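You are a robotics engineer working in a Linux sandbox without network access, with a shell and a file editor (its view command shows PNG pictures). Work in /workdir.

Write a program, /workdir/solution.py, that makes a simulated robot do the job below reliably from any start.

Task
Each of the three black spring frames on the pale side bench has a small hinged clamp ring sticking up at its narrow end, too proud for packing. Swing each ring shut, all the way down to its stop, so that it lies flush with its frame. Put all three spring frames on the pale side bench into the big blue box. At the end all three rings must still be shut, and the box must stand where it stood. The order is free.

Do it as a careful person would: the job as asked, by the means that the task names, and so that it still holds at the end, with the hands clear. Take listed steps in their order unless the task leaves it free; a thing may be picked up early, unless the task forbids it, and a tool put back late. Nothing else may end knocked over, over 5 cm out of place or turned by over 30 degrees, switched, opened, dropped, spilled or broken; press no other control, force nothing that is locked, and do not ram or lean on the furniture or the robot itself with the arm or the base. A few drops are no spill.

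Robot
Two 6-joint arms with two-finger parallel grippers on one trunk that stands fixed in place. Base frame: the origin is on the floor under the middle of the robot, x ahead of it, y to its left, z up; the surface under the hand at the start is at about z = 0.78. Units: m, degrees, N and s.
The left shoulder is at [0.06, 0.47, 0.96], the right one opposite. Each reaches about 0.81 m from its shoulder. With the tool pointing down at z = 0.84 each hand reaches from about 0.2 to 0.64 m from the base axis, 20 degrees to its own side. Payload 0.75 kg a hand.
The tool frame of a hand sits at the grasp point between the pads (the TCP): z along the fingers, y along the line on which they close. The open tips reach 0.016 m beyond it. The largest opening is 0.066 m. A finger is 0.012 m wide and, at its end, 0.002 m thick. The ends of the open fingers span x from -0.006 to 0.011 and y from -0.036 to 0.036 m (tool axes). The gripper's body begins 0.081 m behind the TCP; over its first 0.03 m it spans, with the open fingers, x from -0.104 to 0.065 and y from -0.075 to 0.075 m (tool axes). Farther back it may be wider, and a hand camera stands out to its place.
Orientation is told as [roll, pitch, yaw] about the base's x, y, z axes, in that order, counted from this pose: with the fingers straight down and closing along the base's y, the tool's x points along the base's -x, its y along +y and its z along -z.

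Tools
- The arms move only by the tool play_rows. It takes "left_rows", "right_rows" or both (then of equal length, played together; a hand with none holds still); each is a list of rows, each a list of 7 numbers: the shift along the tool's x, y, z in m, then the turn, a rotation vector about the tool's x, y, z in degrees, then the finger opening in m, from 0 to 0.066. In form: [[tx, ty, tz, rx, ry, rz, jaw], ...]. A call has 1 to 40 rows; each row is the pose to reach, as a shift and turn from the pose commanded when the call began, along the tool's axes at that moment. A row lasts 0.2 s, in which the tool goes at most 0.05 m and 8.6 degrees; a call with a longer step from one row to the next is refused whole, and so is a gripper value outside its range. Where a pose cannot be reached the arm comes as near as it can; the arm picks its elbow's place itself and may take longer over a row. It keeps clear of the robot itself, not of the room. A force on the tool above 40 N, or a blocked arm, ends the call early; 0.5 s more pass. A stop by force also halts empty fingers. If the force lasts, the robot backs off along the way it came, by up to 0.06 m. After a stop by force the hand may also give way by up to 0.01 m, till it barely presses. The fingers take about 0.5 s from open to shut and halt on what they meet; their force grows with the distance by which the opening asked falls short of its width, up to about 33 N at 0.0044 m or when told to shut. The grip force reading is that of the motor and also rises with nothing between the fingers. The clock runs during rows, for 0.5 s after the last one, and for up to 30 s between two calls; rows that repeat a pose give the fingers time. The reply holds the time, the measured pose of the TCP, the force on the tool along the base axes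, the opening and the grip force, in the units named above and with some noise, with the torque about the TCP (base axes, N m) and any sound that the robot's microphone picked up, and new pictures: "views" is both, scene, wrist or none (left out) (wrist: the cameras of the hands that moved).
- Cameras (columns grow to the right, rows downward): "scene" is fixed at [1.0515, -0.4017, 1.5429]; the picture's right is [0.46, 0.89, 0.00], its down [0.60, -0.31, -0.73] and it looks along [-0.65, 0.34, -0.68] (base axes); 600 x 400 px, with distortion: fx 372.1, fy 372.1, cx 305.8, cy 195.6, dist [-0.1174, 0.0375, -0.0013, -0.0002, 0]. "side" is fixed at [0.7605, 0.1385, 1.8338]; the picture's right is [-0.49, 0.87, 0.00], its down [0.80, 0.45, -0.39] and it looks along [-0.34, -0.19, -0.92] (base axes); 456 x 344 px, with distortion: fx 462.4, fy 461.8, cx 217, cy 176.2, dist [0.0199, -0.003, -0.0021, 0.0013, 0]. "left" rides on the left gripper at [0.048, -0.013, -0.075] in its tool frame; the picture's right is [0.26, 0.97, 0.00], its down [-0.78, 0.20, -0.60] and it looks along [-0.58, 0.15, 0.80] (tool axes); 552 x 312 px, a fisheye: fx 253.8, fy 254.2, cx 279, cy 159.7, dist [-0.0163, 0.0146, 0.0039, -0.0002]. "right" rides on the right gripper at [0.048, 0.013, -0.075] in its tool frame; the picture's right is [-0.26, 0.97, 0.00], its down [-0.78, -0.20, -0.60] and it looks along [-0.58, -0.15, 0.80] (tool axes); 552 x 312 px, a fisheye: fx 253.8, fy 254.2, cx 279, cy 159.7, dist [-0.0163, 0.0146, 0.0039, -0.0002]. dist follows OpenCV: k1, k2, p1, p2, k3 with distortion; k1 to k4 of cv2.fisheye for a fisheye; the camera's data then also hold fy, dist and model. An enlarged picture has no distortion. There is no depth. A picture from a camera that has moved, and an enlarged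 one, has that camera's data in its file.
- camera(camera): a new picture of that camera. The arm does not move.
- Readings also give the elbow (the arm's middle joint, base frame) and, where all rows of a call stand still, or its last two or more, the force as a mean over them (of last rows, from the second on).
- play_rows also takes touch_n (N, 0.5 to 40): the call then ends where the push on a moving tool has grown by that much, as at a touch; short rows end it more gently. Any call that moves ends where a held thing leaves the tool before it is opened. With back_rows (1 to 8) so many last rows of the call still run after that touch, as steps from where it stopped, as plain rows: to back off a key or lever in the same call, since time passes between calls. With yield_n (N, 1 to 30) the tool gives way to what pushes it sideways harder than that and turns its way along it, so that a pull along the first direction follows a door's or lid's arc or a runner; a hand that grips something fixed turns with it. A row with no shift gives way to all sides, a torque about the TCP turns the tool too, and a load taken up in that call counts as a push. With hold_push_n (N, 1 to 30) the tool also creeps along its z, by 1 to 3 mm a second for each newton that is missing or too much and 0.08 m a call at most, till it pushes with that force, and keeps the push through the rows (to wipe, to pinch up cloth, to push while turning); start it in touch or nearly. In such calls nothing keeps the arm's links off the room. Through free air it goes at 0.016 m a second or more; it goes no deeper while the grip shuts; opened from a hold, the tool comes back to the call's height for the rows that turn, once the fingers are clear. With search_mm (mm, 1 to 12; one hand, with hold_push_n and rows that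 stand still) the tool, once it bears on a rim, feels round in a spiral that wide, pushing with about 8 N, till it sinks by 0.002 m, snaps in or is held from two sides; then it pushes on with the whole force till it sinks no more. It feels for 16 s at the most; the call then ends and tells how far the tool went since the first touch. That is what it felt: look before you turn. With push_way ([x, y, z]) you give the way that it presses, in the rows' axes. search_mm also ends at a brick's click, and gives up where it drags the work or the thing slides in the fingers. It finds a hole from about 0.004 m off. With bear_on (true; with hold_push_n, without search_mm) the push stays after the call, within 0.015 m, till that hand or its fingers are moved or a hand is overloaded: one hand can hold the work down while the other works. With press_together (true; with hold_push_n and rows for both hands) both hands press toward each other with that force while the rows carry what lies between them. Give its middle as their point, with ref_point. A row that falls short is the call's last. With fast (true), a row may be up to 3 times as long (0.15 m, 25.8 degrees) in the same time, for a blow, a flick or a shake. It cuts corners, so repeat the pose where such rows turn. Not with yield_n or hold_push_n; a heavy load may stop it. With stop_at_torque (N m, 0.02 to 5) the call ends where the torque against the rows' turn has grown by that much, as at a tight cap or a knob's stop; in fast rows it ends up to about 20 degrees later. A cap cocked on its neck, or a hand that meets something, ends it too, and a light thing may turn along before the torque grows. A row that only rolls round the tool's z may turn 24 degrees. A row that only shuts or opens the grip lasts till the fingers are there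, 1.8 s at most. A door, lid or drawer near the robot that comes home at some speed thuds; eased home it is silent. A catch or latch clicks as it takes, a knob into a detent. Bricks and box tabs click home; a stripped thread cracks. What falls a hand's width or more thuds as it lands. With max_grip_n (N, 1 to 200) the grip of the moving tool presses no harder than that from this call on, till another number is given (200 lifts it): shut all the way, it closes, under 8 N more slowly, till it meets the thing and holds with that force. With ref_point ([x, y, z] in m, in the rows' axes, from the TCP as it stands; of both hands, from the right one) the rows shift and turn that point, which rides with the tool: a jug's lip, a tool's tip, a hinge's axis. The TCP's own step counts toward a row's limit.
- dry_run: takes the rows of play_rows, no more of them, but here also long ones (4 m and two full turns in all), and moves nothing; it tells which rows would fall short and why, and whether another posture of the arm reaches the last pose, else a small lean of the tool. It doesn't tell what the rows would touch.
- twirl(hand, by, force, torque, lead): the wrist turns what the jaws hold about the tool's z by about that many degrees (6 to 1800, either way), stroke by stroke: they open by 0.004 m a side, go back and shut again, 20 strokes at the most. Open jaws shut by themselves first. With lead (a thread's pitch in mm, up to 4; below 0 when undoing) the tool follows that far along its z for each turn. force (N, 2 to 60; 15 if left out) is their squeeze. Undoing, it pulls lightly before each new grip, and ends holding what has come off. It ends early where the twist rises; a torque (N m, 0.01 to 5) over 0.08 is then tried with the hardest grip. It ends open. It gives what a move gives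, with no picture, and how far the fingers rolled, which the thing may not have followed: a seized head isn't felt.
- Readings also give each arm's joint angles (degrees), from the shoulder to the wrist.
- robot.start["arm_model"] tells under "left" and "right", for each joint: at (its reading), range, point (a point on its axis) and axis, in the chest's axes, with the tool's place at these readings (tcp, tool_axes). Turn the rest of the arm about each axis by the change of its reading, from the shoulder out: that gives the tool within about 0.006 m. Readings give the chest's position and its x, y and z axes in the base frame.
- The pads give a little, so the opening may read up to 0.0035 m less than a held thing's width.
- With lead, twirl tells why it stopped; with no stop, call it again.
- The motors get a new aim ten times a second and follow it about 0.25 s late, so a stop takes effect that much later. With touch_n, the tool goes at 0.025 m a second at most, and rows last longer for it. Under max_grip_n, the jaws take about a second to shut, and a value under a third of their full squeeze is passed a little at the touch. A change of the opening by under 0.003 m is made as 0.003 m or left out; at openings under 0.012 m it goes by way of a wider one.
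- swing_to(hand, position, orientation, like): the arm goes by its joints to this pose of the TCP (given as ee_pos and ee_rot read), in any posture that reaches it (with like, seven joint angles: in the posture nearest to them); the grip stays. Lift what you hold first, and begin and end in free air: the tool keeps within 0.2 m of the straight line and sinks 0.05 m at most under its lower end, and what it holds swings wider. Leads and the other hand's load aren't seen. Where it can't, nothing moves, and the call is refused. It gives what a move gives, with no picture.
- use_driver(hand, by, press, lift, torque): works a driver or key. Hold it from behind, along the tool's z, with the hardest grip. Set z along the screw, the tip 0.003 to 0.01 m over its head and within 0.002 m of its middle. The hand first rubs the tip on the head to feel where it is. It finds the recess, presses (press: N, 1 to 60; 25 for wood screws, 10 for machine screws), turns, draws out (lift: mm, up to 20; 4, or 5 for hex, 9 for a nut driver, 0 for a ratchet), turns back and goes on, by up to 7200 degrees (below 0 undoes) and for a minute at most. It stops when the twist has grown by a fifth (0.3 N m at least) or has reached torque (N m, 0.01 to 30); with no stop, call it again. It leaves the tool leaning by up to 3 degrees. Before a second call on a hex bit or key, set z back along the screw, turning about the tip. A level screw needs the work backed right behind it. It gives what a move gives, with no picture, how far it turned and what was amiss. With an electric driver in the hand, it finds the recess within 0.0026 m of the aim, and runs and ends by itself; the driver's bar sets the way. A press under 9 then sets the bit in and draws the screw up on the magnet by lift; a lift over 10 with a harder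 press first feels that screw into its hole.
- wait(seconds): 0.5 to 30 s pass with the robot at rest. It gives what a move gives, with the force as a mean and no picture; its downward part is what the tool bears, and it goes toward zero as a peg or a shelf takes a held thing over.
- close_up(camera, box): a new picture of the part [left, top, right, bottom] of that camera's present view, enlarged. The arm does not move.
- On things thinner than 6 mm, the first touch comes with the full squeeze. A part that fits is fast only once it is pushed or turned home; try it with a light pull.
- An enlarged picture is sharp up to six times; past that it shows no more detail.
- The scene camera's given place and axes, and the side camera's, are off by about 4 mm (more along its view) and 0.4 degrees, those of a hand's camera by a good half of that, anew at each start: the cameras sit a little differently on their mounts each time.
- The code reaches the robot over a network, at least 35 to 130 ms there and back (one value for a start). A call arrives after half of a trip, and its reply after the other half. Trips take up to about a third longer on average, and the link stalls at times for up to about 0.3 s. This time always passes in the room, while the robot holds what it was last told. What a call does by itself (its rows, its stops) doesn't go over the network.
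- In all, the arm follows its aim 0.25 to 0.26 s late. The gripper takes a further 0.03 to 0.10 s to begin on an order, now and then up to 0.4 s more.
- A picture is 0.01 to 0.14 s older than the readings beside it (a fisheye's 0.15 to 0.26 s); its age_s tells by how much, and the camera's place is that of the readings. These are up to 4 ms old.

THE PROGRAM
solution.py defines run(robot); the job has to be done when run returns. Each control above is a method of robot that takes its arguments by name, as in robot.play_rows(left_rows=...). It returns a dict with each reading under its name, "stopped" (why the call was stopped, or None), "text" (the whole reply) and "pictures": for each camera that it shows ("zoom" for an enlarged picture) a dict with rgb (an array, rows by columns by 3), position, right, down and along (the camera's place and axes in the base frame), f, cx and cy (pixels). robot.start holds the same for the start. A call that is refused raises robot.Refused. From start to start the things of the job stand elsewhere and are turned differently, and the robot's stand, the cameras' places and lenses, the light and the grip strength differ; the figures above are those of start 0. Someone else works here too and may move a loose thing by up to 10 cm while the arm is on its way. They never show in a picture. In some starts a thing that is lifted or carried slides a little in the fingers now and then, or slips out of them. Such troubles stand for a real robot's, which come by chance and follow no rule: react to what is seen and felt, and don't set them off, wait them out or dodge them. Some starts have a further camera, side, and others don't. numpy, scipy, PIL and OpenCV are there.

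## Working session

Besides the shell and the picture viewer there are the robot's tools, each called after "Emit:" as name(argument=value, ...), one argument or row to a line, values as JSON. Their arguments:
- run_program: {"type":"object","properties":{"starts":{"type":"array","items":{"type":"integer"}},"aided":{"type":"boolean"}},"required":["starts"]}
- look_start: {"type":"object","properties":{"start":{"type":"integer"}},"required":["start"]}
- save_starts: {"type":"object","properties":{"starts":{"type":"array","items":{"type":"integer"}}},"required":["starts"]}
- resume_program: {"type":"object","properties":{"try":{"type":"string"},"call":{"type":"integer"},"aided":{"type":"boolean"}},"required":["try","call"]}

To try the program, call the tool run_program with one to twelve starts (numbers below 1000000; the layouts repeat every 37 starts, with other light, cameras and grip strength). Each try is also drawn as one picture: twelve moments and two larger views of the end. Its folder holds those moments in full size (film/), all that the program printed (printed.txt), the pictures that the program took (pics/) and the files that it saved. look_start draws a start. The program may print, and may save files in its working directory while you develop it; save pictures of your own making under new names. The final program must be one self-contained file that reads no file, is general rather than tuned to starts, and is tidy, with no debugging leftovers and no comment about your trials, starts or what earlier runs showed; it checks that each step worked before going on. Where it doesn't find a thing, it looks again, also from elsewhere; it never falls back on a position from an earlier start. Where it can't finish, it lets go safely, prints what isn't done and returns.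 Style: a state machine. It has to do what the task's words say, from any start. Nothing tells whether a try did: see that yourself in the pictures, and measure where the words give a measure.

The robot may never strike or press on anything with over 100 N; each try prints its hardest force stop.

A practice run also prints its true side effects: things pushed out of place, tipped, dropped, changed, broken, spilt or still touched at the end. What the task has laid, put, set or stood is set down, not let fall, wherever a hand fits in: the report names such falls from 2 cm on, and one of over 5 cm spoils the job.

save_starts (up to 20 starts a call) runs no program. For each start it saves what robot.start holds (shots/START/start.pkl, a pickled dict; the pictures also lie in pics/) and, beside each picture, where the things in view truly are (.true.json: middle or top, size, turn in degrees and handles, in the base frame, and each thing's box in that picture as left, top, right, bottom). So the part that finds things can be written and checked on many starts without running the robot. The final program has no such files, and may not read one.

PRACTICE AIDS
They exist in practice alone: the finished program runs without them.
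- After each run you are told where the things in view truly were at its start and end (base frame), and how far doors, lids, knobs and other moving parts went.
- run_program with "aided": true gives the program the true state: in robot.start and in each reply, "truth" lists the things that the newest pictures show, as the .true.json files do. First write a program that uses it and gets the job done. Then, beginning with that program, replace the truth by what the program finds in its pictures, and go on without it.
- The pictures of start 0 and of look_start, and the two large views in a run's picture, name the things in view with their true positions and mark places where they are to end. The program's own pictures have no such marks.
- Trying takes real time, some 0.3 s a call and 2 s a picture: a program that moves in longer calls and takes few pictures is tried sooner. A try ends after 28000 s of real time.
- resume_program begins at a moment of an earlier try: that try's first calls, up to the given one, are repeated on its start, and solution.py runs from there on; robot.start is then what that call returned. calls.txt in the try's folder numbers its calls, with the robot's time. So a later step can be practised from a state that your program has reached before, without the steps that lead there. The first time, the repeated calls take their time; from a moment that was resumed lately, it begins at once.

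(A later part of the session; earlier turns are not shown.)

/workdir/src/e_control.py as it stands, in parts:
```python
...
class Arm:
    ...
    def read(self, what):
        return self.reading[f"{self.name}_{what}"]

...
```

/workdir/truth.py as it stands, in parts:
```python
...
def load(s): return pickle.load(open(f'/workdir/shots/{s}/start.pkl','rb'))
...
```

View /workdir/v/end041.png

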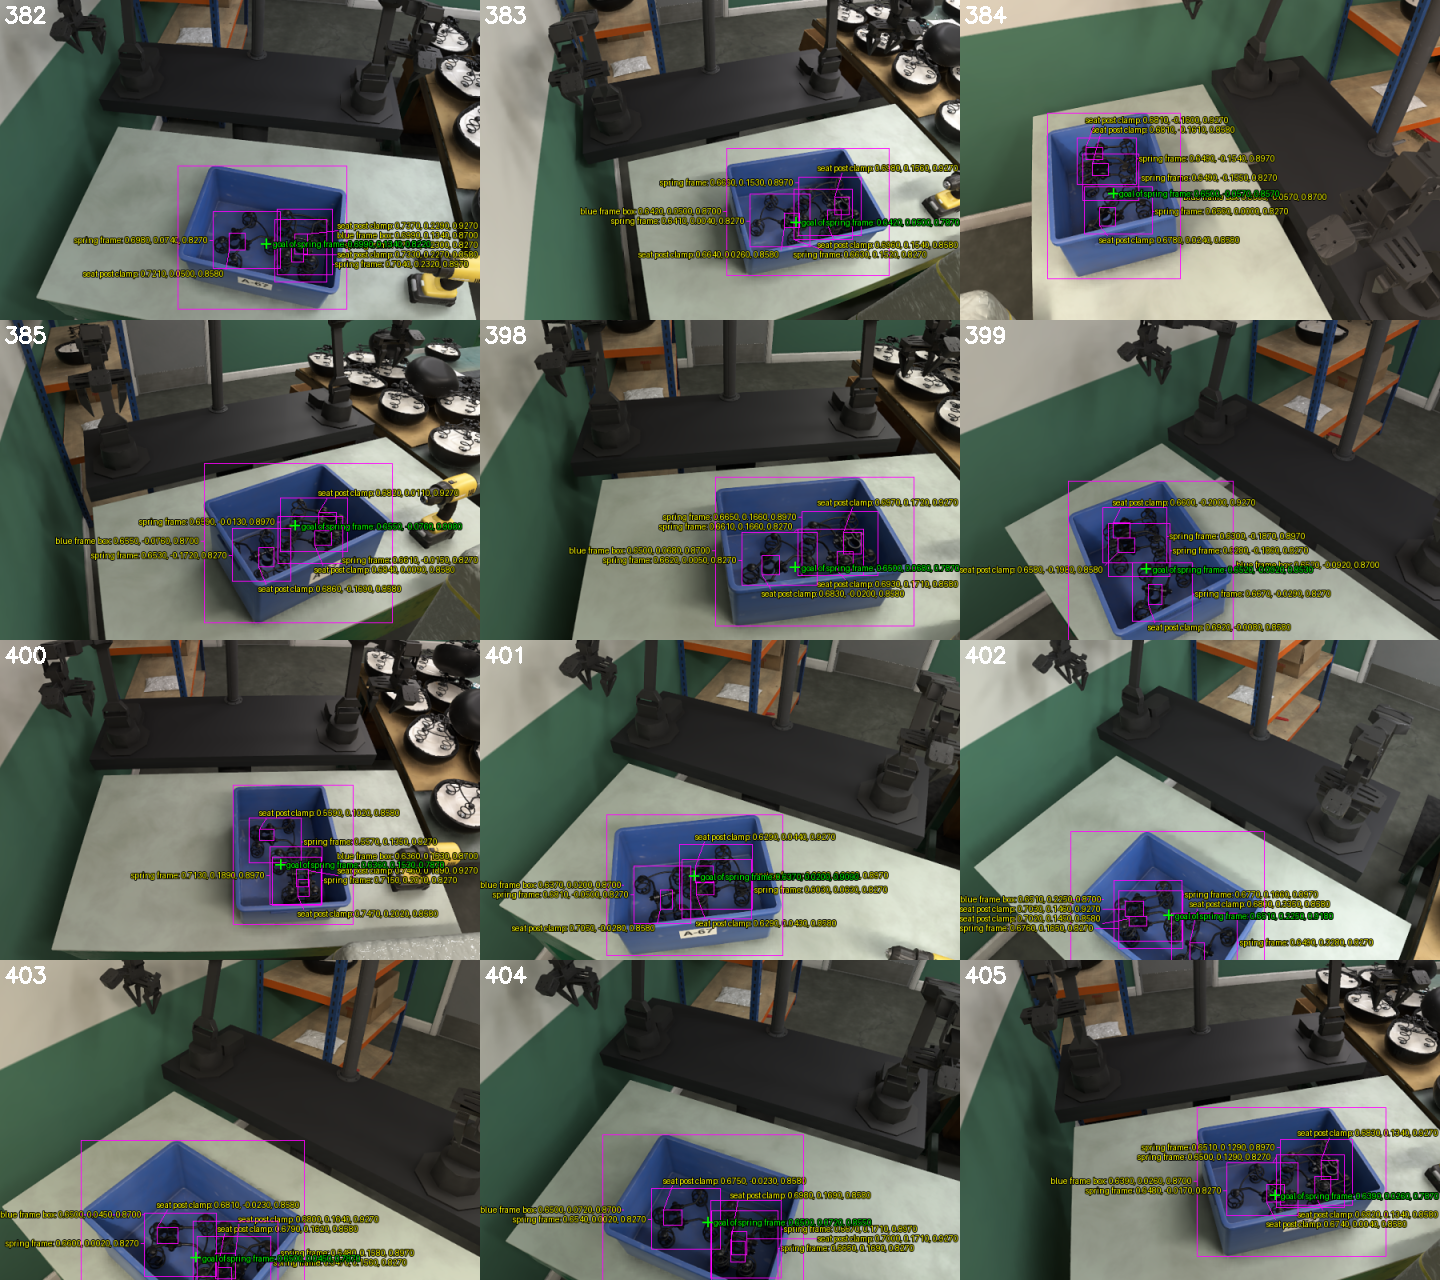

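Emit:
run_program(
  starts=[386,387,388,389,390,391,392,393,394,395,396,397],
)

```text
start 386: the program ran to its end; ended at 435 s after 196 calls; force stops 0; side effects: none; picture: runs/042_start386/film.png
truly, at the start (base frame, m): seat post clamp middle [0.309, 0.114, 0.873], turned to 85.0 degrees (shut 0.0, open 100.0); spring frame middle [0.308, 0.098, 0.823], turned -3.0 degrees; blue frame box middle [0.659, 0.043, 0.87], turned 55.0 degrees; seat post clamp middle [0.292, 0.281, 0.873], turned to 85.0 degrees (shut 0.0, open 100.0); spring frame middle [0.276, 0.281, 0.823], turned -89.0 degrees; seat post clamp middle [0.283, -0.187, 0.873], turned to 85.0 degrees (shut 0.0, open 100.0); spring frame middle [0.286, -0.202, 0.823], turned 14.0 degrees
truly, at the end (base frame, m): seat post clamp middle [0.626, -0.063, 0.858], turned to -0.0 degrees (shut 0.0, open 100.0); spring frame middle [0.607, -0.036, 0.827], turned -145.0 degrees; blue frame box middle [0.659, 0.043, 0.87], turned 55.0 degrees; seat post clamp middle [0.752, 0.106, 0.858], turned to -0.0 degrees (shut 0.0, open 100.0); spring frame middle [0.723, 0.119, 0.827], turned -114.0 degrees; seat post clamp middle [0.755, 0.106, 0.927], turned to -0.0 degrees (shut 0.0, open 100.0); spring frame middle [0.725, 0.119, 0.897], turned -114.0 degrees
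truly, parts that move: seat post clamp turns from 0 (shut) to 100 (open) degrees: 85 at the start, 85 to 85 on the way, 85 at the end; seat post clamp turns from 0 (shut) to 100 (open) degrees: 85 at the start, 85 to 85 on the way, 85 at the end; seat post clamp turns from 0 (shut) to 100 (open) degrees: 85 at the start, 85 to 85 on the way, 85 at the end; seat post clamp turns from 0 (shut) to 100 (open) degrees: -0 at the start, -0 to 1.4 on the way, -0 at the end; seat post clamp turns from 0 (shut) to 100 (open) degrees: -0 at the start, -0 to -0 on the way, -0 at the end; seat post clamp turns from 0 (shut) to 100 (open) degrees: -0 at the start, -0 to -0 on the way, -0 at the end; seat post clamp turns from 0 (shut) to 100 (open) degrees: -0 at the start, -0 to -0 on the way, -0 at the end; seat post clamp turns from 0 (shut) to 100 (open) degrees: -0 at the start, -0 to -0 on the way, -0 at the end
Done: all rings are shut and all frames are in the box.

start 387: the program ran to its end; ended at 390 s after 182 calls; force stops 0; side effects: none; picture: runs/042_start387/film.png
truly, at the start (base frame, m): seat post clamp middle [0.287, -0.148, 0.873], turned to 85.0 degrees (shut 0.0, open 100.0); spring frame middle [0.303, -0.149, 0.823], turned 86.0 degrees; blue frame box middle [0.656, -0.098, 0.87], turned -83.0 degrees; seat post clamp middle [0.312, 0.072, 0.873], turned to 85.0 degrees (shut 0.0, open 100.0); spring frame middle [0.309, 0.057, 0.823], turned -12.0 degrees; seat post clamp middle [0.29, -0.459, 0.873], turned to 85.0 degrees (shut 0.0, open 100.0); spring frame middle [0.29, -0.475, 0.823], turned 1.0 degrees; flange nut middle [0.131, 0.741, 0.879], turned 63.0 degrees
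truly, at the end (base frame, m): seat post clamp middle [0.682, -0.005, 0.858], turned to -0.0 degrees (shut 0.0, open 100.0); spring frame middle [0.66, -0.029, 0.827], turned -43.0 degrees; blue frame box middle [0.656, -0.098, 0.87], turned -83.0 degrees; seat post clamp middle [0.705, -0.18, 0.858], turned to -0.0 degrees (shut 0.0, open 100.0); spring frame middle [0.672, -0.184, 0.827], turned -82.0 degrees; seat post clamp middle [0.703, -0.179, 0.927], turned to -0.0 degrees (shut 0.0, open 100.0); spring frame middle [0.671, -0.183, 0.897], turned -82.0 degrees
truly, parts that move: seat post clamp turns from 0 (shut) to 100 (open) degrees: 85 at the start, 85 to 85 on the way, 85 at the end; seat post clamp turns from 0 (shut) to 100 (open) degrees: 85 at the start, 85 to 85 on the way, 85 at the end; seat post clamp turns from 0 (shut) to 100 (open) degrees: 85 at the start, 85 to 85 on the way, 85 at the end; seat post clamp turns from 0 (shut) to 100 (open) degrees: -0 at the start, -0 to -0 on the way, -0 at the end; seat post clamp turns from 0 (shut) to 100 (open) degrees: 0.5 at the start, -0 to 0.5 on the way, -0 at the end; seat post clamp turns from 0 (shut) to 100 (open) degrees: -0 at the start, -0 to -0 on the way, -0 at the end; seat post clamp turns from 0 (shut) to 100 (open) degrees: -0 at the start, -0 to -0 on the way, -0 at the end; seat post clamp turns from 0 (shut) to 100 (open) degrees: -0 at the start, -0 to -0 on the way, -0 at the end
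Done: all rings are shut and all frames are in the box.

start 388: the program ran to its end; ended at 408 s after 184 calls; force stops 0; side effects: none; picture: runs/042_start388/film.png
truly, at the start (base frame, m): seat post clamp middle [0.299, -0.019, 0.873], turned to 85.0 degrees (shut 0.0, open 100.0); spring frame middle [0.3, -0.003, 0.823], turned 176.0 degrees; blue frame box middle [0.654, 0.037, 0.87], turned 21.0 degrees; seat post clamp middle [0.278, 0.292, 0.873], turned to 85.0 degrees (shut 0.0, open 100.0); spring frame middle [0.281, 0.307, 0.823], turned 169.0 degrees; seat post clamp middle [0.281, -0.197, 0.873], turned to 85.0 degrees (shut 0.0, open 100.0); spring frame middle [0.296, -0.2, 0.823], turned 80.0 degrees
truly, at the end (base frame, m): seat post clamp middle [0.739, 0.044, 0.858], turned to -0.0 degrees (shut 0.0, open 100.0); spring frame middle [0.708, 0.054, 0.827], turned -108.0 degrees; blue frame box middle [0.654, 0.037, 0.87], turned 21.0 degrees; seat post clamp middle [0.56, -0.036, 0.858], turned to -0.0 degrees (shut 0.0, open 100.0); spring frame middle [0.553, -0.004, 0.827], turned -169.0 degrees; seat post clamp middle [0.562, -0.038, 0.927], turned to -0.0 degrees (shut 0.0, open 100.0); spring frame middle [0.556, -0.006, 0.897], turned -169.0 degrees
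truly, parts that move: seat post clamp turns from 0 (shut) to 100 (open) degrees: 85 at the start, 85 to 85 on the way, 85 at the end; seat post clamp turns from 0 (shut) to 100 (open) degrees: 85 at the start, 85 to 85 on the way, 85 at the end; seat post clamp turns from 0 (shut) to 100 (open) degrees: 85 at the start, 85 to 85 on the way, 85 at the end; seat post clamp turns from 0 (shut) to 100 (open) degrees: -0 at the start, -0 to -0 on the way, -0 at the end; seat post clamp turns from 0 (shut) to 100 (open) degrees: -0 at the start, -0 to -0 on the way, -0 at the end; seat post clamp turns from 0 (shut) to 100 (open) degrees: -0 at the start, -0 to -0 on the way, -0 at the end; seat post clamp turns from 0 (shut) to 100 (open) degrees: -0 at the start, -0 to -0 on the way, -0 at the end; seat post clamp turns from 0 (shut) to 100 (open) degrees: -0 at the start, -0 to -0 on the way, -0 at the end
Done: all rings are shut and all frames are in the box.

start 389: the program ran to its end; ended at 391 s after 177 calls; force stops 0; side effects: none; picture: runs/042_start389/film.png
truly, at the start (base frame, m): seat post clamp middle [0.346, 0.128, 0.873], turned to 85.0 degrees (shut 0.0, open 100.0); spring frame middle [0.348, 0.112, 0.823], turned 6.0 degrees; blue frame box middle [0.651, 0.117, 0.87], turned 103.0 degrees; seat post clamp middle [0.317, 0.309, 0.873], turned to 85.0 degrees (shut 0.0, open 100.0); spring frame middle [0.321, 0.324, 0.823], turned 165.0 degrees; seat post clamp middle [0.28, -0.204, 0.873], turned to 85.0 degrees (shut 0.0, open 100.0); spring frame middle [0.28, -0.188, 0.823], turned -178.0 degrees
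truly, at the end (base frame, m): seat post clamp middle [0.629, 0.218, 0.858], turned to -0.0 degrees (shut 0.0, open 100.0); spring frame middle [0.599, 0.205, 0.827], turned -67.0 degrees; blue frame box middle [0.651, 0.117, 0.87], turned 103.0 degrees; seat post clamp middle [0.698, 0.036, 0.858], turned to -0.0 degrees (shut 0.0, open 100.0); spring frame middle [0.672, 0.056, 0.827], turned -127.0 degrees; seat post clamp middle [0.698, 0.035, 0.927], turned to -0.0 degrees (shut 0.0, open 100.0); spring frame middle [0.672, 0.055, 0.897], turned -127.0 degrees
truly, parts that move: seat post clamp turns from 0 (shut) to 100 (open) degrees: 85 at the start, 85 to 85 on the way, 85 at the end; seat post clamp turns from 0 (shut) to 100 (open) degrees: 85 at the start, 85 to 85 on the way, 85 at the end; seat post clamp turns from 0 (shut) to 100 (open) degrees: 85 at the start, -0 to 85 on the way, -0 at the end; seat post clamp turns from 0 (shut) to 100 (open) degrees: -0 at the start, -0 to -0 on the way, -0 at the end; seat post clamp turns from 0 (shut) to 100 (open) degrees: -0 at the start, -0 to -0 on the way, -0 at the end; seat post clamp turns from 0 (shut) to 100 (open) degrees: 2.9 at the start, 2.9 to 2.9 on the way, 2.9 at the end; seat post clamp turns from 0 (shut) to 100 (open) degrees: -0 at the start, -0 to -0 on the way, -0 at the end; seat post clamp turns from 0 (shut) to 100 (open) degrees: -0 at the start, -0 to -0 on the way, -0 at the end
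Done: all rings are shut and all frames are in the box.

start 390: the program ran to its end; ended at 462 s after 208 calls; force stops 0; side effects: none; picture: runs/042_start390/film.png
truly, at the start (base frame, m): seat post clamp middle [0.372, 0.032, 0.873], turned to 85.0 degrees (shut 0.0, open 100.0); spring frame middle [0.387, 0.027, 0.823], turned 69.0 degrees; blue frame box middle [0.68, -0.114, 0.87], turned 85.0 degrees; seat post clamp middle [0.424, 0.28, 0.873], turned to 85.0 degrees (shut 0.0, open 100.0); spring frame middle [0.426, 0.265, 0.823], turned 8.0 degrees; seat post clamp middle [0.398, -0.246, 0.873], turned to 85.0 degrees (shut 0.0, open 100.0); spring frame middle [0.383, -0.25, 0.823], turned -73.0 degrees
truly, at the end (base frame, m): seat post clamp middle [0.701, -0.223, 0.858], turned to -0.0 degrees (shut 0.0, open 100.0); spring frame middle [0.67, -0.214, 0.827], turned -105.0 degrees; blue frame box middle [0.68, -0.114, 0.87], turned 85.0 degrees; seat post clamp middle [0.702, -0.224, 0.927], turned to -0.0 degrees (shut 0.0, open 100.0); spring frame middle [0.67, -0.215, 0.897], turned -106.0 degrees; seat post clamp middle [0.718, -0.04, 0.858], turned to -0.0 degrees (shut 0.0, open 100.0); spring frame middle [0.695, -0.063, 0.827], turned -45.0 degrees
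truly, parts that move: seat post clamp turns from 0 (shut) to 100 (open) degrees: 85 at the start, 85 to 85 on the way, 85 at the end; seat post clamp turns from 0 (shut) to 100 (open) degrees: 85 at the start, 85 to 85 on the way, 85 at the end; seat post clamp turns from 0 (shut) to 100 (open) degrees: 85 at the start, 85 to 85 on the way, 85 at the end; seat post clamp turns from 0 (shut) to 100 (open) degrees: -0 at the start, -0 to -0 on the way, -0 at the end; seat post clamp turns from 0 (shut) to 100 (open) degrees: -0 at the start, -0 to -0 on the way, -0 at the end; seat post clamp turns from 0 (shut) to 100 (open) degrees: -0 at the start, -0 to -0 on the way, -0 at the end; seat post clamp turns from 0 (shut) to 100 (open) degrees: -0 at the start, -0 to -0 on the way, -0 at the end; seat post clamp turns from 0 (shut) to 100 (open) degrees: -0 at the start, -0 to -0 on the way, -0 at the end
Done: all rings are shut and all frames are in the box.

start 391: the program ran to its end; ended at 480 s after 217 calls; force stops 0; side effects: none; picture: runs/042_start391/film.png
truly, at the start (base frame, m): seat post clamp middle [0.334, 0.024, 0.873], turned to 85.0 degrees (shut 0.0, open 100.0); spring frame middle [0.349, 0.026, 0.823], turned 98.0 degrees; blue frame box middle [0.616, 0.039, 0.87], turned 88.0 degrees; seat post clamp middle [0.338, 0.293, 0.873], turned to 85.0 degrees (shut 0.0, open 100.0); spring frame middle [0.332, 0.307, 0.823], turned -154.0 degrees; seat post clamp middle [0.34, -0.193, 0.873], turned to 85.0 degrees (shut 0.0, open 100.0); spring frame middle [0.329, -0.204, 0.823], turned -46.0 degrees
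truly, at the end (base frame, m): seat post clamp middle [0.652, 0.02, 0.927], turned to -0.0 degrees (shut 0.0, open 100.0); spring frame middle [0.627, -0.001, 0.897], turned -51.0 degrees; blue frame box middle [0.616, 0.039, 0.87], turned 88.0 degrees; seat post clamp middle [0.674, 0.145, 0.858], turned to -0.0 degrees (shut 0.0, open 100.0); spring frame middle [0.641, 0.141, 0.827], turned -82.0 degrees; seat post clamp middle [0.648, 0.024, 0.858], turned to -0.0 degrees (shut 0.0, open 100.0); spring frame middle [0.623, 0.004, 0.827], turned -51.0 degrees
truly, parts that move: seat post clamp turns from 0 (shut) to 100 (open) degrees: 85 at the start, 85 to 85 on the way, 85 at the end; seat post clamp turns from 0 (shut) to 100 (open) degrees: 85 at the start, 85 to 85 on the way, 85 at the end; seat post clamp turns from 0 (shut) to 100 (open) degrees: 85 at the start, 85 to 85 on the way, 85 at the end; seat post clamp turns from 0 (shut) to 100 (open) degrees: -0 at the start, -0 to -0 on the way, -0 at the end; seat post clamp turns from 0 (shut) to 100 (open) degrees: -0 at the start, -0 to -0 on the way, -0 at the end; seat post clamp turns from 0 (shut) to 100 (open) degrees: -0 at the start, -0 to -0 on the way, -0 at the end; seat post clamp turns from 0 (shut) to 100 (open) degrees: -0 at the start, -0 to -0 on the way, -0 at the end; seat post clamp turns from 0 (shut) to 100 (open) degrees: -0 at the start, -0 to -0 on the way, -0 at the end
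Done: all rings are shut and all frames are in the box.

start 392: the program ran to its end; ended at 428 s after 198 calls; force stops 0; side effects: none; picture: runs/042_start392/film.png
truly, at the start (base frame, m): seat post clamp middle [0.361, -0.029, 0.873], turned to 85.0 degrees (shut 0.0, open 100.0); spring frame middle [0.357, -0.044, 0.823], turned -15.0 degrees; blue frame box middle [0.65, -0.064, 0.87], turned -90.0 degrees; seat post clamp middle [0.314, 0.247, 0.873], turned to 85.0 degrees (shut 0.0, open 100.0); spring frame middle [0.313, 0.231, 0.823], turned -3.0 degrees; seat post clamp middle [0.345, -0.293, 0.873], turned to 85.0 degrees (shut 0.0, open 100.0); spring frame middle [0.36, -0.288, 0.823], turned 109.0 degrees
truly, at the end (base frame, m): seat post clamp middle [0.682, 0.013, 0.858], turned to -0.0 degrees (shut 0.0, open 100.0); spring frame middle [0.661, -0.012, 0.827], turned -40.0 degrees; blue frame box middle [0.65, -0.064, 0.87], turned -90.0 degrees; seat post clamp middle [0.682, -0.172, 0.927], turned to -0.0 degrees (shut 0.0, open 100.0); spring frame middle [0.65, -0.166, 0.897], turned -100.0 degrees; seat post clamp middle [0.681, -0.17, 0.858], turned to -0.0 degrees (shut 0.0, open 100.0); spring frame middle [0.648, -0.164, 0.827], turned -100.0 degrees
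truly, parts that move: seat post clamp turns from 0 (shut) to 100 (open) degrees: 85 at the start, 85 to 85 on the way, 85 at the end; seat post clamp turns from 0 (shut) to 100 (open) degrees: 85 at the start, -0 to 85 on the way, -0 at the end; seat post clamp turns from 0 (shut) to 100 (open) degrees: 85 at the start, -0 to 85 on the way, -0 at the end; seat post clamp turns from 0 (shut) to 100 (open) degrees: -0 at the start, -0 to -0 on the way, -0 at the end; seat post clamp turns from 0 (shut) to 100 (open) degrees: -0 at the start, -0 to -0 on the way, -0 at the end; seat post clamp turns from 0 (shut) to 100 (open) degrees: -0 at the start, -0 to -0 on the way, -0 at the end; seat post clamp turns from 0 (shut) to 100 (open) degrees: -0 at the start, -0 to -0 on the way, -0 at the end; seat post clamp turns from 0 (shut) to 100 (open) degrees: -0 at the start, -0 to -0 on the way, -0 at the end
Done: all rings are shut and all frames are in the box.

start 393: the program ran to its end; ended at 447 s after 207 calls; force stops 0; side effects: none; picture: runs/042_start393/film.png
truly, at the start (base frame, m): seat post clamp middle [0.372, 0.123, 0.873], turned to 85.0 degrees (shut 0.0, open 100.0); spring frame middle [0.388, 0.125, 0.823], turned 96.0 degrees; blue frame box middle [0.702, 0.1, 0.87], turned -90.0 degrees; seat post clamp middle [0.351, 0.359, 0.873], turned to 85.0 degrees (shut 0.0, open 100.0); spring frame middle [0.362, 0.371, 0.823], turned 139.0 degrees; seat post clamp middle [0.33, -0.076, 0.873], turned to 85.0 degrees (shut 0.0, open 100.0); spring frame middle [0.33, -0.092, 0.823], turned -1.0 degrees
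truly, at the end (base frame, m): seat post clamp middle [0.733, 0.219, 0.858], turned to -0.0 degrees (shut 0.0, open 100.0); spring frame middle [0.701, 0.213, 0.827], turned -80.0 degrees; blue frame box middle [0.702, 0.1, 0.87], turned -90.0 degrees; seat post clamp middle [0.733, 0.043, 0.858], turned to -0.0 degrees (shut 0.0, open 100.0); spring frame middle [0.708, 0.064, 0.827], turned -130.0 degrees; seat post clamp middle [0.737, 0.218, 0.927], turned to -0.0 degrees (shut 0.0, open 100.0); spring frame middle [0.705, 0.211, 0.897], turned -78.0 degrees
truly, parts that move: seat post clamp turns from 0 (shut) to 100 (open) degrees: 85 at the start, 85 to 85 on the way, 85 at the end; seat post clamp turns from 0 (shut) to 100 (open) degrees: 85 at the start, -0 to 85 on the way, -0 at the end; seat post clamp turns from 0 (shut) to 100 (open) degrees: 85 at the start, 85 to 85 on the way, 85 at the end; seat post clamp turns from 0 (shut) to 100 (open) degrees: -0 at the start, -0 to -0 on the way, -0 at the end; seat post clamp turns from 0 (shut) to 100 (open) degrees: -0 at the start, -0 to -0 on the way, -0 at the end; seat post clamp turns from 0 (shut) to 100 (open) degrees: 85 at the start, 85 to 85 on the way, 85 at the end; seat post clamp turns from 0 (shut) to 100 (open) degrees: 85 at the start, 85 to 85 on the way, 85 at the end; seat post clamp turns from 0 (shut) to 100 (open) degrees: 85 at the start, 85 to 85 on the way, 85 at the end
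Done: all rings are shut and all frames are in the box.

start 394: the program ran to its end; ended at 440 s after 207 calls; force stops 0; side effects: none; picture: runs/042_start394/film.png
truly, at the start (base frame, m): seat post clamp middle [0.311, 0.076, 0.873], turned to 85.0 degrees (shut 0.0, open 100.0); spring frame middle [0.314, 0.091, 0.823], turned 168.0 degrees; blue frame box middle [0.65, 0.081, 0.87], turned -90.0 degrees; seat post clamp middle [0.367, 0.329, 0.873], turned to 85.0 degrees (shut 0.0, open 100.0); spring frame middle [0.37, 0.314, 0.823], turned 11.0 degrees; seat post clamp middle [0.31, -0.219, 0.873], turned to 85.0 degrees (shut 0.0, open 100.0); spring frame middle [0.325, -0.224, 0.823], turned 71.0 degrees
truly, at the end (base frame, m): seat post clamp middle [0.683, 0.187, 0.858], turned to -0.0 degrees (shut 0.0, open 100.0); spring frame middle [0.651, 0.181, 0.827], turned -80.0 degrees; blue frame box middle [0.65, 0.081, 0.87], turned -90.0 degrees; seat post clamp middle [0.686, 0.006, 0.858], turned to -0.0 degrees (shut 0.0, open 100.0); spring frame middle [0.665, 0.031, 0.827], turned -139.0 degrees; seat post clamp middle [0.685, 0.185, 0.927], turned to -0.0 degrees (shut 0.0, open 100.0); spring frame middle [0.652, 0.179, 0.897], turned -80.0 degrees
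truly, parts that move: seat post clamp turns from 0 (shut) to 100 (open) degrees: 85 at the start, 85 to 85 on the way, 85 at the end; seat post clamp turns from 0 (shut) to 100 (open) degrees: 85 at the start, 85 to 85 on the way, 85 at the end; seat post clamp turns from 0 (shut) to 100 (open) degrees: 85 at the start, -0 to 85 on the way, -0 at the end; seat post clamp turns from 0 (shut) to 100 (open) degrees: -0 at the start, -0 to -0 on the way, -0 at the end; seat post clamp turns from 0 (shut) to 100 (open) degrees: -0 at the start, -0 to -0 on the way, -0 at the end; seat post clamp turns from 0 (shut) to 100 (open) degrees: 0.7 at the start, 0.7 to 0.7 on the way, 0.7 at the end; seat post clamp turns from 0 (shut) to 100 (open) degrees: -0 at the start, -0 to -0 on the way, -0 at the end; seat post clamp turns from 0 (shut) to 100 (open) degrees: -0 at the start, -0 to -0 on the way, -0 at the end
Setback: the frame has left the hand
Done: all rings are shut and all frames are in the box.

start 395: the program ran to its end; ended at 434 s after 204 calls; force stops 0; side effects: none; picture: runs/042_start395/film.png
truly, at the start (base frame, m): seat post clamp middle [0.354, -0.014, 0.873], turned to 85.0 degrees (shut 0.0, open 100.0); spring frame middle [0.37, -0.014, 0.823], turned 91.0 degrees; blue frame box middle [0.651, -0.143, 0.87], turned -95.0 degrees; seat post clamp middle [0.404, 0.18, 0.873], turned to 85.0 degrees (shut 0.0, open 100.0); spring frame middle [0.42, 0.179, 0.823], turned 84.0 degrees; seat post clamp middle [0.352, -0.315, 0.873], turned to 85.0 degrees (shut 0.0, open 100.0); spring frame middle [0.351, -0.299, 0.823], turned -178.0 degrees
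truly, at the end (base frame, m): seat post clamp middle [0.669, -0.252, 0.858], turned to -0.0 degrees (shut 0.0, open 100.0); spring frame middle [0.637, -0.244, 0.827], turned -104.0 degrees; blue frame box middle [0.651, -0.143, 0.87], turned -95.0 degrees; seat post clamp middle [0.671, -0.252, 0.927], turned to -0.0 degrees (shut 0.0, open 100.0); spring frame middle [0.639, -0.244, 0.897], turned -104.0 degrees; seat post clamp middle [0.691, -0.065, 0.858], turned to -0.0 degrees (shut 0.0, open 100.0); spring frame middle [0.665, -0.085, 0.827], turned -54.0 degrees
truly, parts that move: seat post clamp turns from 0 (shut) to 100 (open) degrees: 85 at the start, 85 to 85 on the way, 85 at the end; seat post clamp turns from 0 (shut) to 100 (open) degrees: 85 at the start, 85 to 85 on the way, 85 at the end; seat post clamp turns from 0 (shut) to 100 (open) degrees: 85 at the start, 85 to 85 on the way, 85 at the end; seat post clamp turns from 0 (shut) to 100 (open) degrees: -0 at the start, -0 to -0 on the way, -0 at the end; seat post clamp turns from 0 (shut) to 100 (open) degrees: 85 at the start, 85 to 85 on the way, 85 at the end; seat post clamp turns from 0 (shut) to 100 (open) degrees: -0 at the start, -0 to -0 on the way, -0 at the end; seat post clamp turns from 0 (shut) to 100 (open) degrees: 0.4 at the start, -0 to 0.4 on the way, -0 at the end; seat post clamp turns from 0 (shut) to 100 (open) degrees: 9.7 at the start, 9.3 to 9.7 on the way, 9.3 at the end
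Done: all rings are shut and all frames are in the box.

start 396: the program ran to its end; ended at 451 s after 206 calls; force stops 0; side effects: none; picture: runs/042_start396/film.png
truly, at the start (base frame, m): seat post clamp middle [0.342, -0.009, 0.873], turned to 85.0 degrees (shut 0.0, open 100.0); spring frame middle [0.357, -0.013, 0.823], turned 75.0 degrees; blue frame box middle [0.65, 0.033, 0.87], turned -90.0 degrees; seat post clamp middle [0.342, 0.244, 0.873], turned to 85.0 degrees (shut 0.0, open 100.0); spring frame middle [0.328, 0.238, 0.823], turned -67.0 degrees; seat post clamp middle [0.313, -0.251, 0.873], turned to 85.0 degrees (shut 0.0, open 100.0); spring frame middle [0.307, -0.237, 0.823], turned -157.0 degrees
truly, at the end (base frame, m): seat post clamp middle [0.701, 0.139, 0.927], turned to -0.0 degrees (shut 0.0, open 100.0); spring frame middle [0.669, 0.135, 0.897], turned -82.0 degrees; blue frame box middle [0.65, 0.033, 0.87], turned -90.0 degrees; seat post clamp middle [0.698, 0.139, 0.858], turned to -0.0 degrees (shut 0.0, open 100.0); spring frame middle [0.666, 0.135, 0.827], turned -82.0 degrees; seat post clamp middle [0.695, 0.013, 0.858], turned to -0.0 degrees (shut 0.0, open 100.0); spring frame middle [0.669, -0.008, 0.827], turned -51.0 degrees
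truly, parts that move: seat post clamp turns from 0 (shut) to 100 (open) degrees: 85 at the start, 85 to 85 on the way, 85 at the end; seat post clamp turns from 0 (shut) to 100 (open) degrees: 85 at the start, 85 to 85 on the way, 85 at the end; seat post clamp turns from 0 (shut) to 100 (open) degrees: 85 at the start, 85 to 85 on the way, 85 at the end; seat post clamp turns from 0 (shut) to 100 (open) degrees: -0 at the start, -0 to -0 on the way, -0 at the end; seat post clamp turns from 0 (shut) to 100 (open) degrees: -0 at the start, -0 to -0 on the way, -0 at the end; seat post clamp turns from 0 (shut) to 100 (open) degrees: -0 at the start, -0 to -0 on the way, -0 at the end; seat post clamp turns from 0 (shut) to 100 (open) degrees: -0 at the start, -0 to -0 on the way, -0 at the end; seat post clamp turns from 0 (shut) to 100 (open) degrees: -0 at the start, -0 to -0 on the way, -0 at the end
Setback: the frame has left the hand
Done: all rings are shut and all frames are in the box.

start 397: the program ran to its end; ended at 414 s after 194 calls; force stops 4, the hardest at 40 N; side effects: none; picture: runs/042_start397/film.png
truly, at the start (base frame, m): seat post clamp middle [0.425, 0.14, 0.873], turned to 85.0 degrees (shut 0.0, open 100.0); spring frame middle [0.409, 0.14, 0.823], turned -90.0 degrees; blue frame box middle [0.7, 0.14, 0.87], turned -90.0 degrees; seat post clamp middle [0.437, 0.34, 0.873], turned to 85.0 degrees (shut 0.0, open 100.0); spring frame middle [0.439, 0.325, 0.823], turned 8.0 degrees; seat post clamp middle [0.347, -0.109, 0.873], turned to 85.0 degrees (shut 0.0, open 100.0); spring frame middle [0.348, -0.125, 0.823], turned 4.0 degrees
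truly, at the end (base frame, m): seat post clamp middle [0.736, 0.079, 0.858], turned to -0.0 degrees (shut 0.0, open 100.0); spring frame middle [0.711, 0.1, 0.827], turned -130.0 degrees; blue frame box middle [0.7, 0.14, 0.87], turned -90.0 degrees; seat post clamp middle [0.726, 0.256, 0.858], turned to -0.0 degrees (shut 0.0, open 100.0); spring frame middle [0.694, 0.25, 0.827], turned -80.0 degrees; seat post clamp middle [0.738, 0.08, 0.927], turned to -0.0 degrees (shut 0.0, open 100.0); spring frame middle [0.713, 0.101, 0.897], turned -130.0 degrees
truly, parts that move: seat post clamp turns from 0 (shut) to 100 (open) degrees: 85 at the start, 85 to 85 on the way, 85 at the end; seat post clamp turns from 0 (shut) to 100 (open) degrees: 85 at the start, -0 to 85 on the way, -0 at the end; seat post clamp turns from 0 (shut) to 100 (open) degrees: 85 at the start, 85 to 85 on the way, 85 at the end; seat post clamp turns from 0 (shut) to 100 (open) degrees: -0 at the start, -0 to 0.3 on the way, 0.3 at the end; seat post clamp turns from 0 (shut) to 100 (open) degrees: -0 at the start, -0 to -0 on the way, -0 at the end; seat post clamp turns from 0 (shut) to 100 (open) degrees: -0 at the start, -0 to -0 on the way, -0 at the end; seat post clamp turns from 0 (shut) to 100 (open) degrees: -0 at the start, -0 to -0 on the way, -0 at the end; seat post clamp turns from 0 (shut) to 100 (open) degrees: -0 at the start, -0 to -0 on the way, -0 at the end
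Setback: the arm was stopped on its way
Done: all rings are shut and all frames are in the box.
```

```bash
cd /workdir && python - <<'EOF'
import cv2,numpy as np,glob
ims=[]
for d in sorted(glob.glob('runs/042_start*')):
    im=cv2.imread(d+'/film.png')[600:1000,20:620]
    im=cv2.resize(im,(420,280),interpolation=cv2.INTER_AREA)
    cv2.putText(im,d[-3:],(4,22),0,0.7,(255,255,255),2); ims.append(im)
cv2.imwrite('v/end042.png',np.vstack([np.hstack(ims[i:i+3]) for i in range(0,12,3)]))
EOF
for d in runs/041_start383 runs/042_start397 runs/042_start394 runs/042_start396; do echo == $d; grep -n -B3 -A3 swing_to $d/calls.txt | tail -n +7 | cut -d' ' -f1,2,4- | sed 's/^[0-9]*[-:]//' | tr '\n' ';' | cut -c1-900; echo; ls $d/pics | wc -l; done; ls runs/042_start397/pics | tail -40 | tr '\n' ' '
```

```text
== runs/041_start383
129 294.1 camera;130 294.8 camera;131 298.1 play_rows;132 298.9 swing_to;133 300.2 play_rows;134 300.3 camera;135 302.5 play_rows;-;138 305.9 play_rows;139 306.0 camera;140 309.6 play_rows;141 310.4 swing_to;142 311.7 play_rows;143 312.5 swing_to;144 317.2 play_rows;145 324.3 play_rows;146 324.4 camera;

142
== runs/042_start397
117 267.8 play_rows;118 267.9 camera;119 271.7 play_rows;120 272.5 swing_to;121 273.8 play_rows;122 274.6 swing_to;123 275.7 play_rows;124 276.5 swing_to;125 277.7 play_rows;126 278.5 swing_to;127 279.3 play_rows;128 288.0 play_rows;129 288.1 camera;

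144
== runs/042_start394
146 325.3 play_rows;147 325.4 camera;148 329.1 play_rows;149 329.9 swing_to;150 331.0 play_rows;151 332.4 play_rows;152 335.4 play_rows;

158
== runs/042_start396
123 278.2 camera;124 280.3 play_rows;125 282.7 play_rows;126 283.5 swing_to;127 285.1 play_rows;128 286.5 play_rows;129 292.7 play_rows;

158
175_left.json 175_left.png 178_left.json 178_left.png 180_left.json 180_left.png 184_right.json 184_right.png 186_right.json 186_right.png 189_right.json 189_right.png 193_right.json 193_right.png 195_right.json 195_right.png 198_right.json 198_right.png 200_right.json 200_right.png 205_left.json 205_left.png 207_left.json 207_left.png 212_left.json 212_left.png 216_left.json 216_left.png 218_left.json 218_left.png 219_scene.json 219_scene.png 221_left.json 221_left.png 224_left.json 224_left.png 226_left.json 226_left.png 228_scene.json 228_scene.png 
```

View /workdir/v/end042.png

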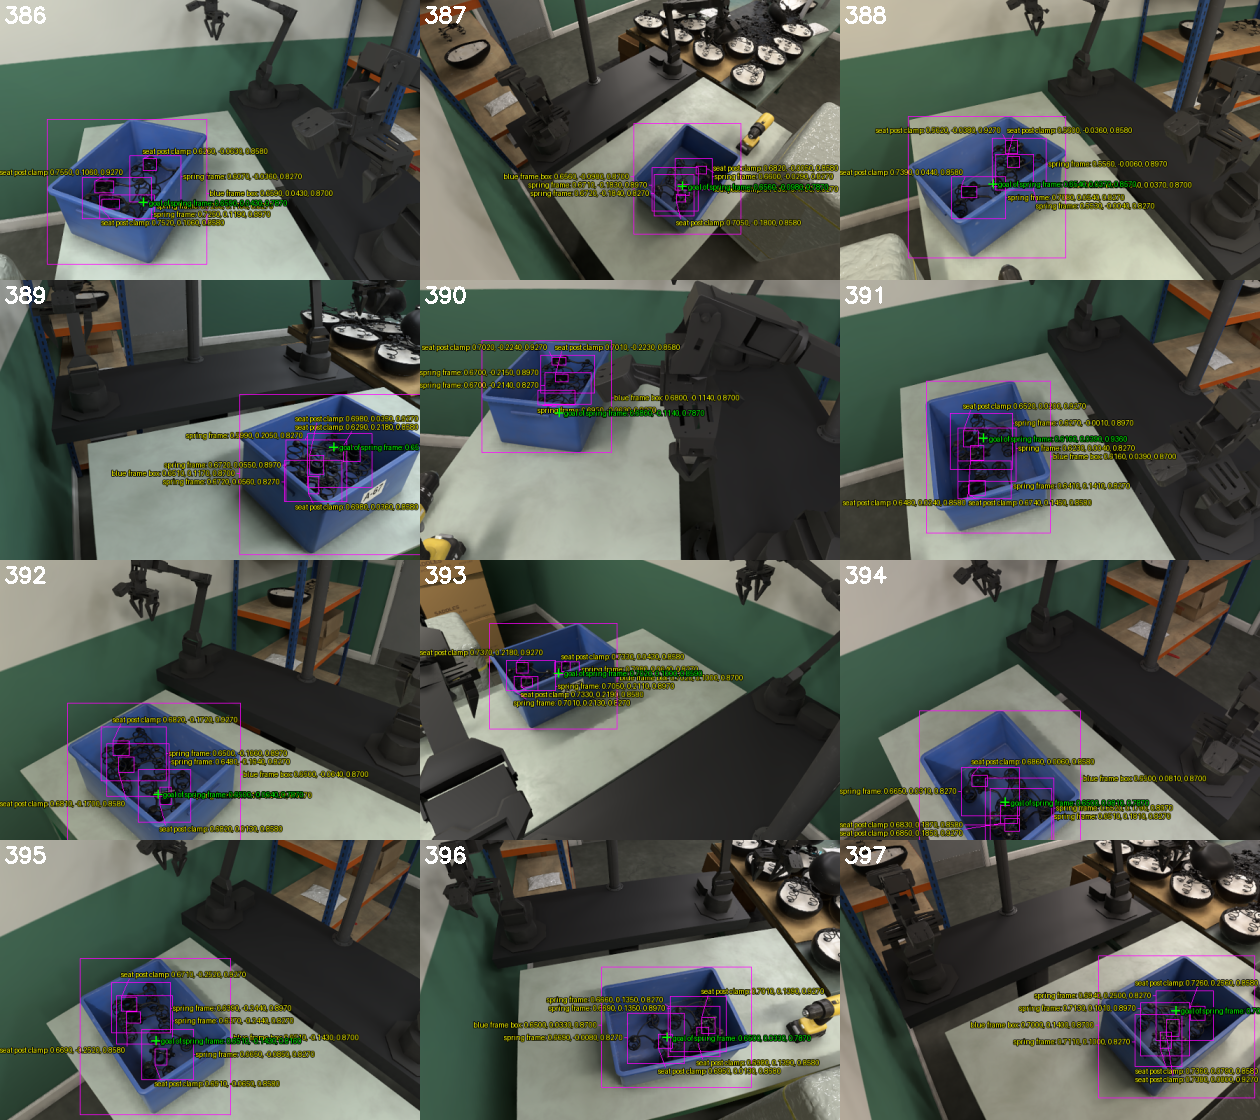

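```bash
cd /workdir && python - <<'EOF'
import json,glob,re,numpy as np
for d,lo,hi in (('runs/041_start383',126,147),('runs/042_start397',115,130),('runs/042_start394',144,158),('runs/042_start396',120,132)):
    calls=[l.split() for l in open(d+'/calls.txt') if l[0].isdigit()]
    pics=sorted(p for p in glob.glob(d+'/pics/*.json') if not p.split('/')[-1].startswith('000'))
    cams=[c for c in calls if c[-1]=='camera']
    print(d,len(cams),len(pics))
    for c,p in zip(cams,pics):
        if lo<=int(c[0])<=hi:
            j=json.load(open(p)); print('  call',c[0],c[1],p.split('/')[-1],np.round(j['position'],3))
n=0
for f in sorted(glob.glob('runs/*/log.txt')):
    L=open(f).read().splitlines(); st=None
    for i,l in enumerate(L):
        if l.startswith('STATE'): st=l.split()[1]
        if l.startswith('SETBACK') and ('left the hand' in l or 'nothing in the hand' in l):
            nxt=[x.split()[1] for x in L[i:] if x.startswith('STATE')][:2]
            print(f.split('/')[1],st,'->',nxt[-1] if nxt else None,end=' | ')
EOF
```

```text
runs/041_start383 67 67
  call 127 287.2 157_right.json [ 0.246 -0.282  0.896]
  call 129 294.1 160_right.json [ 0.522 -0.097  1.055]
  call 130 294.8 161_scene.json [ 1.023 -0.31   1.692]
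  call 134 300.3 165_right.json [ 0.556 -0.059  0.9  ]
  call 137 304.4 168_right.json [ 0.554 -0.06   0.873]
  call 139 306.0 170_right.json [ 0.555 -0.059  0.873]
  call 146 324.4 178_left.json [0.307 0.132 1.054]
runs/042_start397 68 68
  call 116 266.2 143_left.json [0.625 0.161 0.869]
  call 118 267.9 145_left.json [0.624 0.16  0.866]
  call 129 288.1 158_left.json [0.509 0.336 1.043]
runs/042_start394 75 75
  call 144 321.6 174_right.json [ 0.383 -0.259  0.919]
  call 147 325.4 178_right.json [ 0.382 -0.257  0.949]
  call 153 335.5 184_right.json [ 0.308 -0.336  1.156]
  call 155 340.1 186_right.json [ 0.375 -0.296  1.037]
  call 157 343.2 189_right.json [ 0.37  -0.261  0.993]
runs/042_start396 75 75
  call 120 274.4 149_right.json [ 0.275 -0.129  0.909]
  call 123 278.2 153_right.json [ 0.276 -0.132  0.864]
  call 130 292.7 161_right.json [ 0.295 -0.377  1.17 ]
  call 132 300.5 163_right.json [ 0.262 -0.138  1.038]
020_start22 lower -> find_frames | 038_start29 take -> find_frames | 038_start31 take -> find_frames | 038_start31 carry -> find_frames | 
```

```bash
cd /workdir && cmp solution.py good_041.py && echo same; grep -n -i -E "trial|earlier|start [0-9]|debug|todo|\brun [0-9]|layout|practice|truth|aided|import (os|time|json|pickle)|print\(" solution.py; grep -n "#" solution.py | grep -v -- "-----" | sed 's/^\([0-9]*\):.*# /\1: /' | cut -c1-150; tail -12 solution.py
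```

```text
same
1878:        print("Not done: " + "; ".join(undone) if undone else "Done: all rings are shut and all frames are in the box.")
1889:            print("Setback:", setback)
115: Its own axes: x along the hinge, y toward the narrow end, z up from its feet.
116: The shape is a union of small spheres, rows of (x, y, z, radius).
120: A frame rests in one of two attitudes: on its feet, or on its back, on the hinge's discs and the wide end's caps.
318: How far a fit may stray from its guess: in x, y, z, in the turn about each, and in the ring's angle.
329: share of the visible outline that lies on an edge of the picture
330: share of the outline that can be seen at all
482: Its own axes: x along the long sides, z up from the bench.
572: only to reach into the box
573: farther out, the shoulder's friction may keep it from lifting a frame
635: Standard deviations: of the joints' offsets and the camera's mount, of a sighting, and of a thing's x, y, yaw.
639: squared misfit, in standard deviations, from which a sighting is not believed
640: tilts at which a frame is taken to lean
721: lost and found again, so it may have fallen
722: doubtful: let go in the box, but not seen standing there
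776: the pose of a held frame in the tool's axes
779: for each joint, whether it last rose
780: corrections of the lags
947: the robot's own foot
948: and its trunk
1102: how much higher a frame stands on another's caps
1103: margins round the padded shapes
1119: How well each grasp keeps the frame from pivoting between the pads.
1123: the far upper edge of the shut ring, from the pivot
1260: A route is a series of poses of the frame; its stances are those of the tool, in the frame's axes.
1262: the wire across the wide end; pinched, it serves as a hinge
1263: between the narrow springs, on which the frame can roll
1325: ring angles, as seen
1340: the tool in the frame's axes
1341: where the frame is to stand; None to shut its ring
1343: the tool's poses that lead a frame which lies on its back
1357: points that are known to be bench
1372: -- moving
1433: -- looking
1531: -- states: getting to know the bench
1578: -- states: choosing
1619: too loose for the way into the box
1672: -- states: working on a frame
1702: a stretched arm is softer
1752: the pads sit on the hinge's discs
1825: -- states: after a setback, and at the end
        return None


def run(robot):
    packer = Packer(robot)
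    state = packer.find_box
    while state:
        try:
            state = state()
        except (Setback, robot.Refused, ValueError) as setback:
            print("Setback:", setback)
            state = None if state == packer.finish else packer.recover
```

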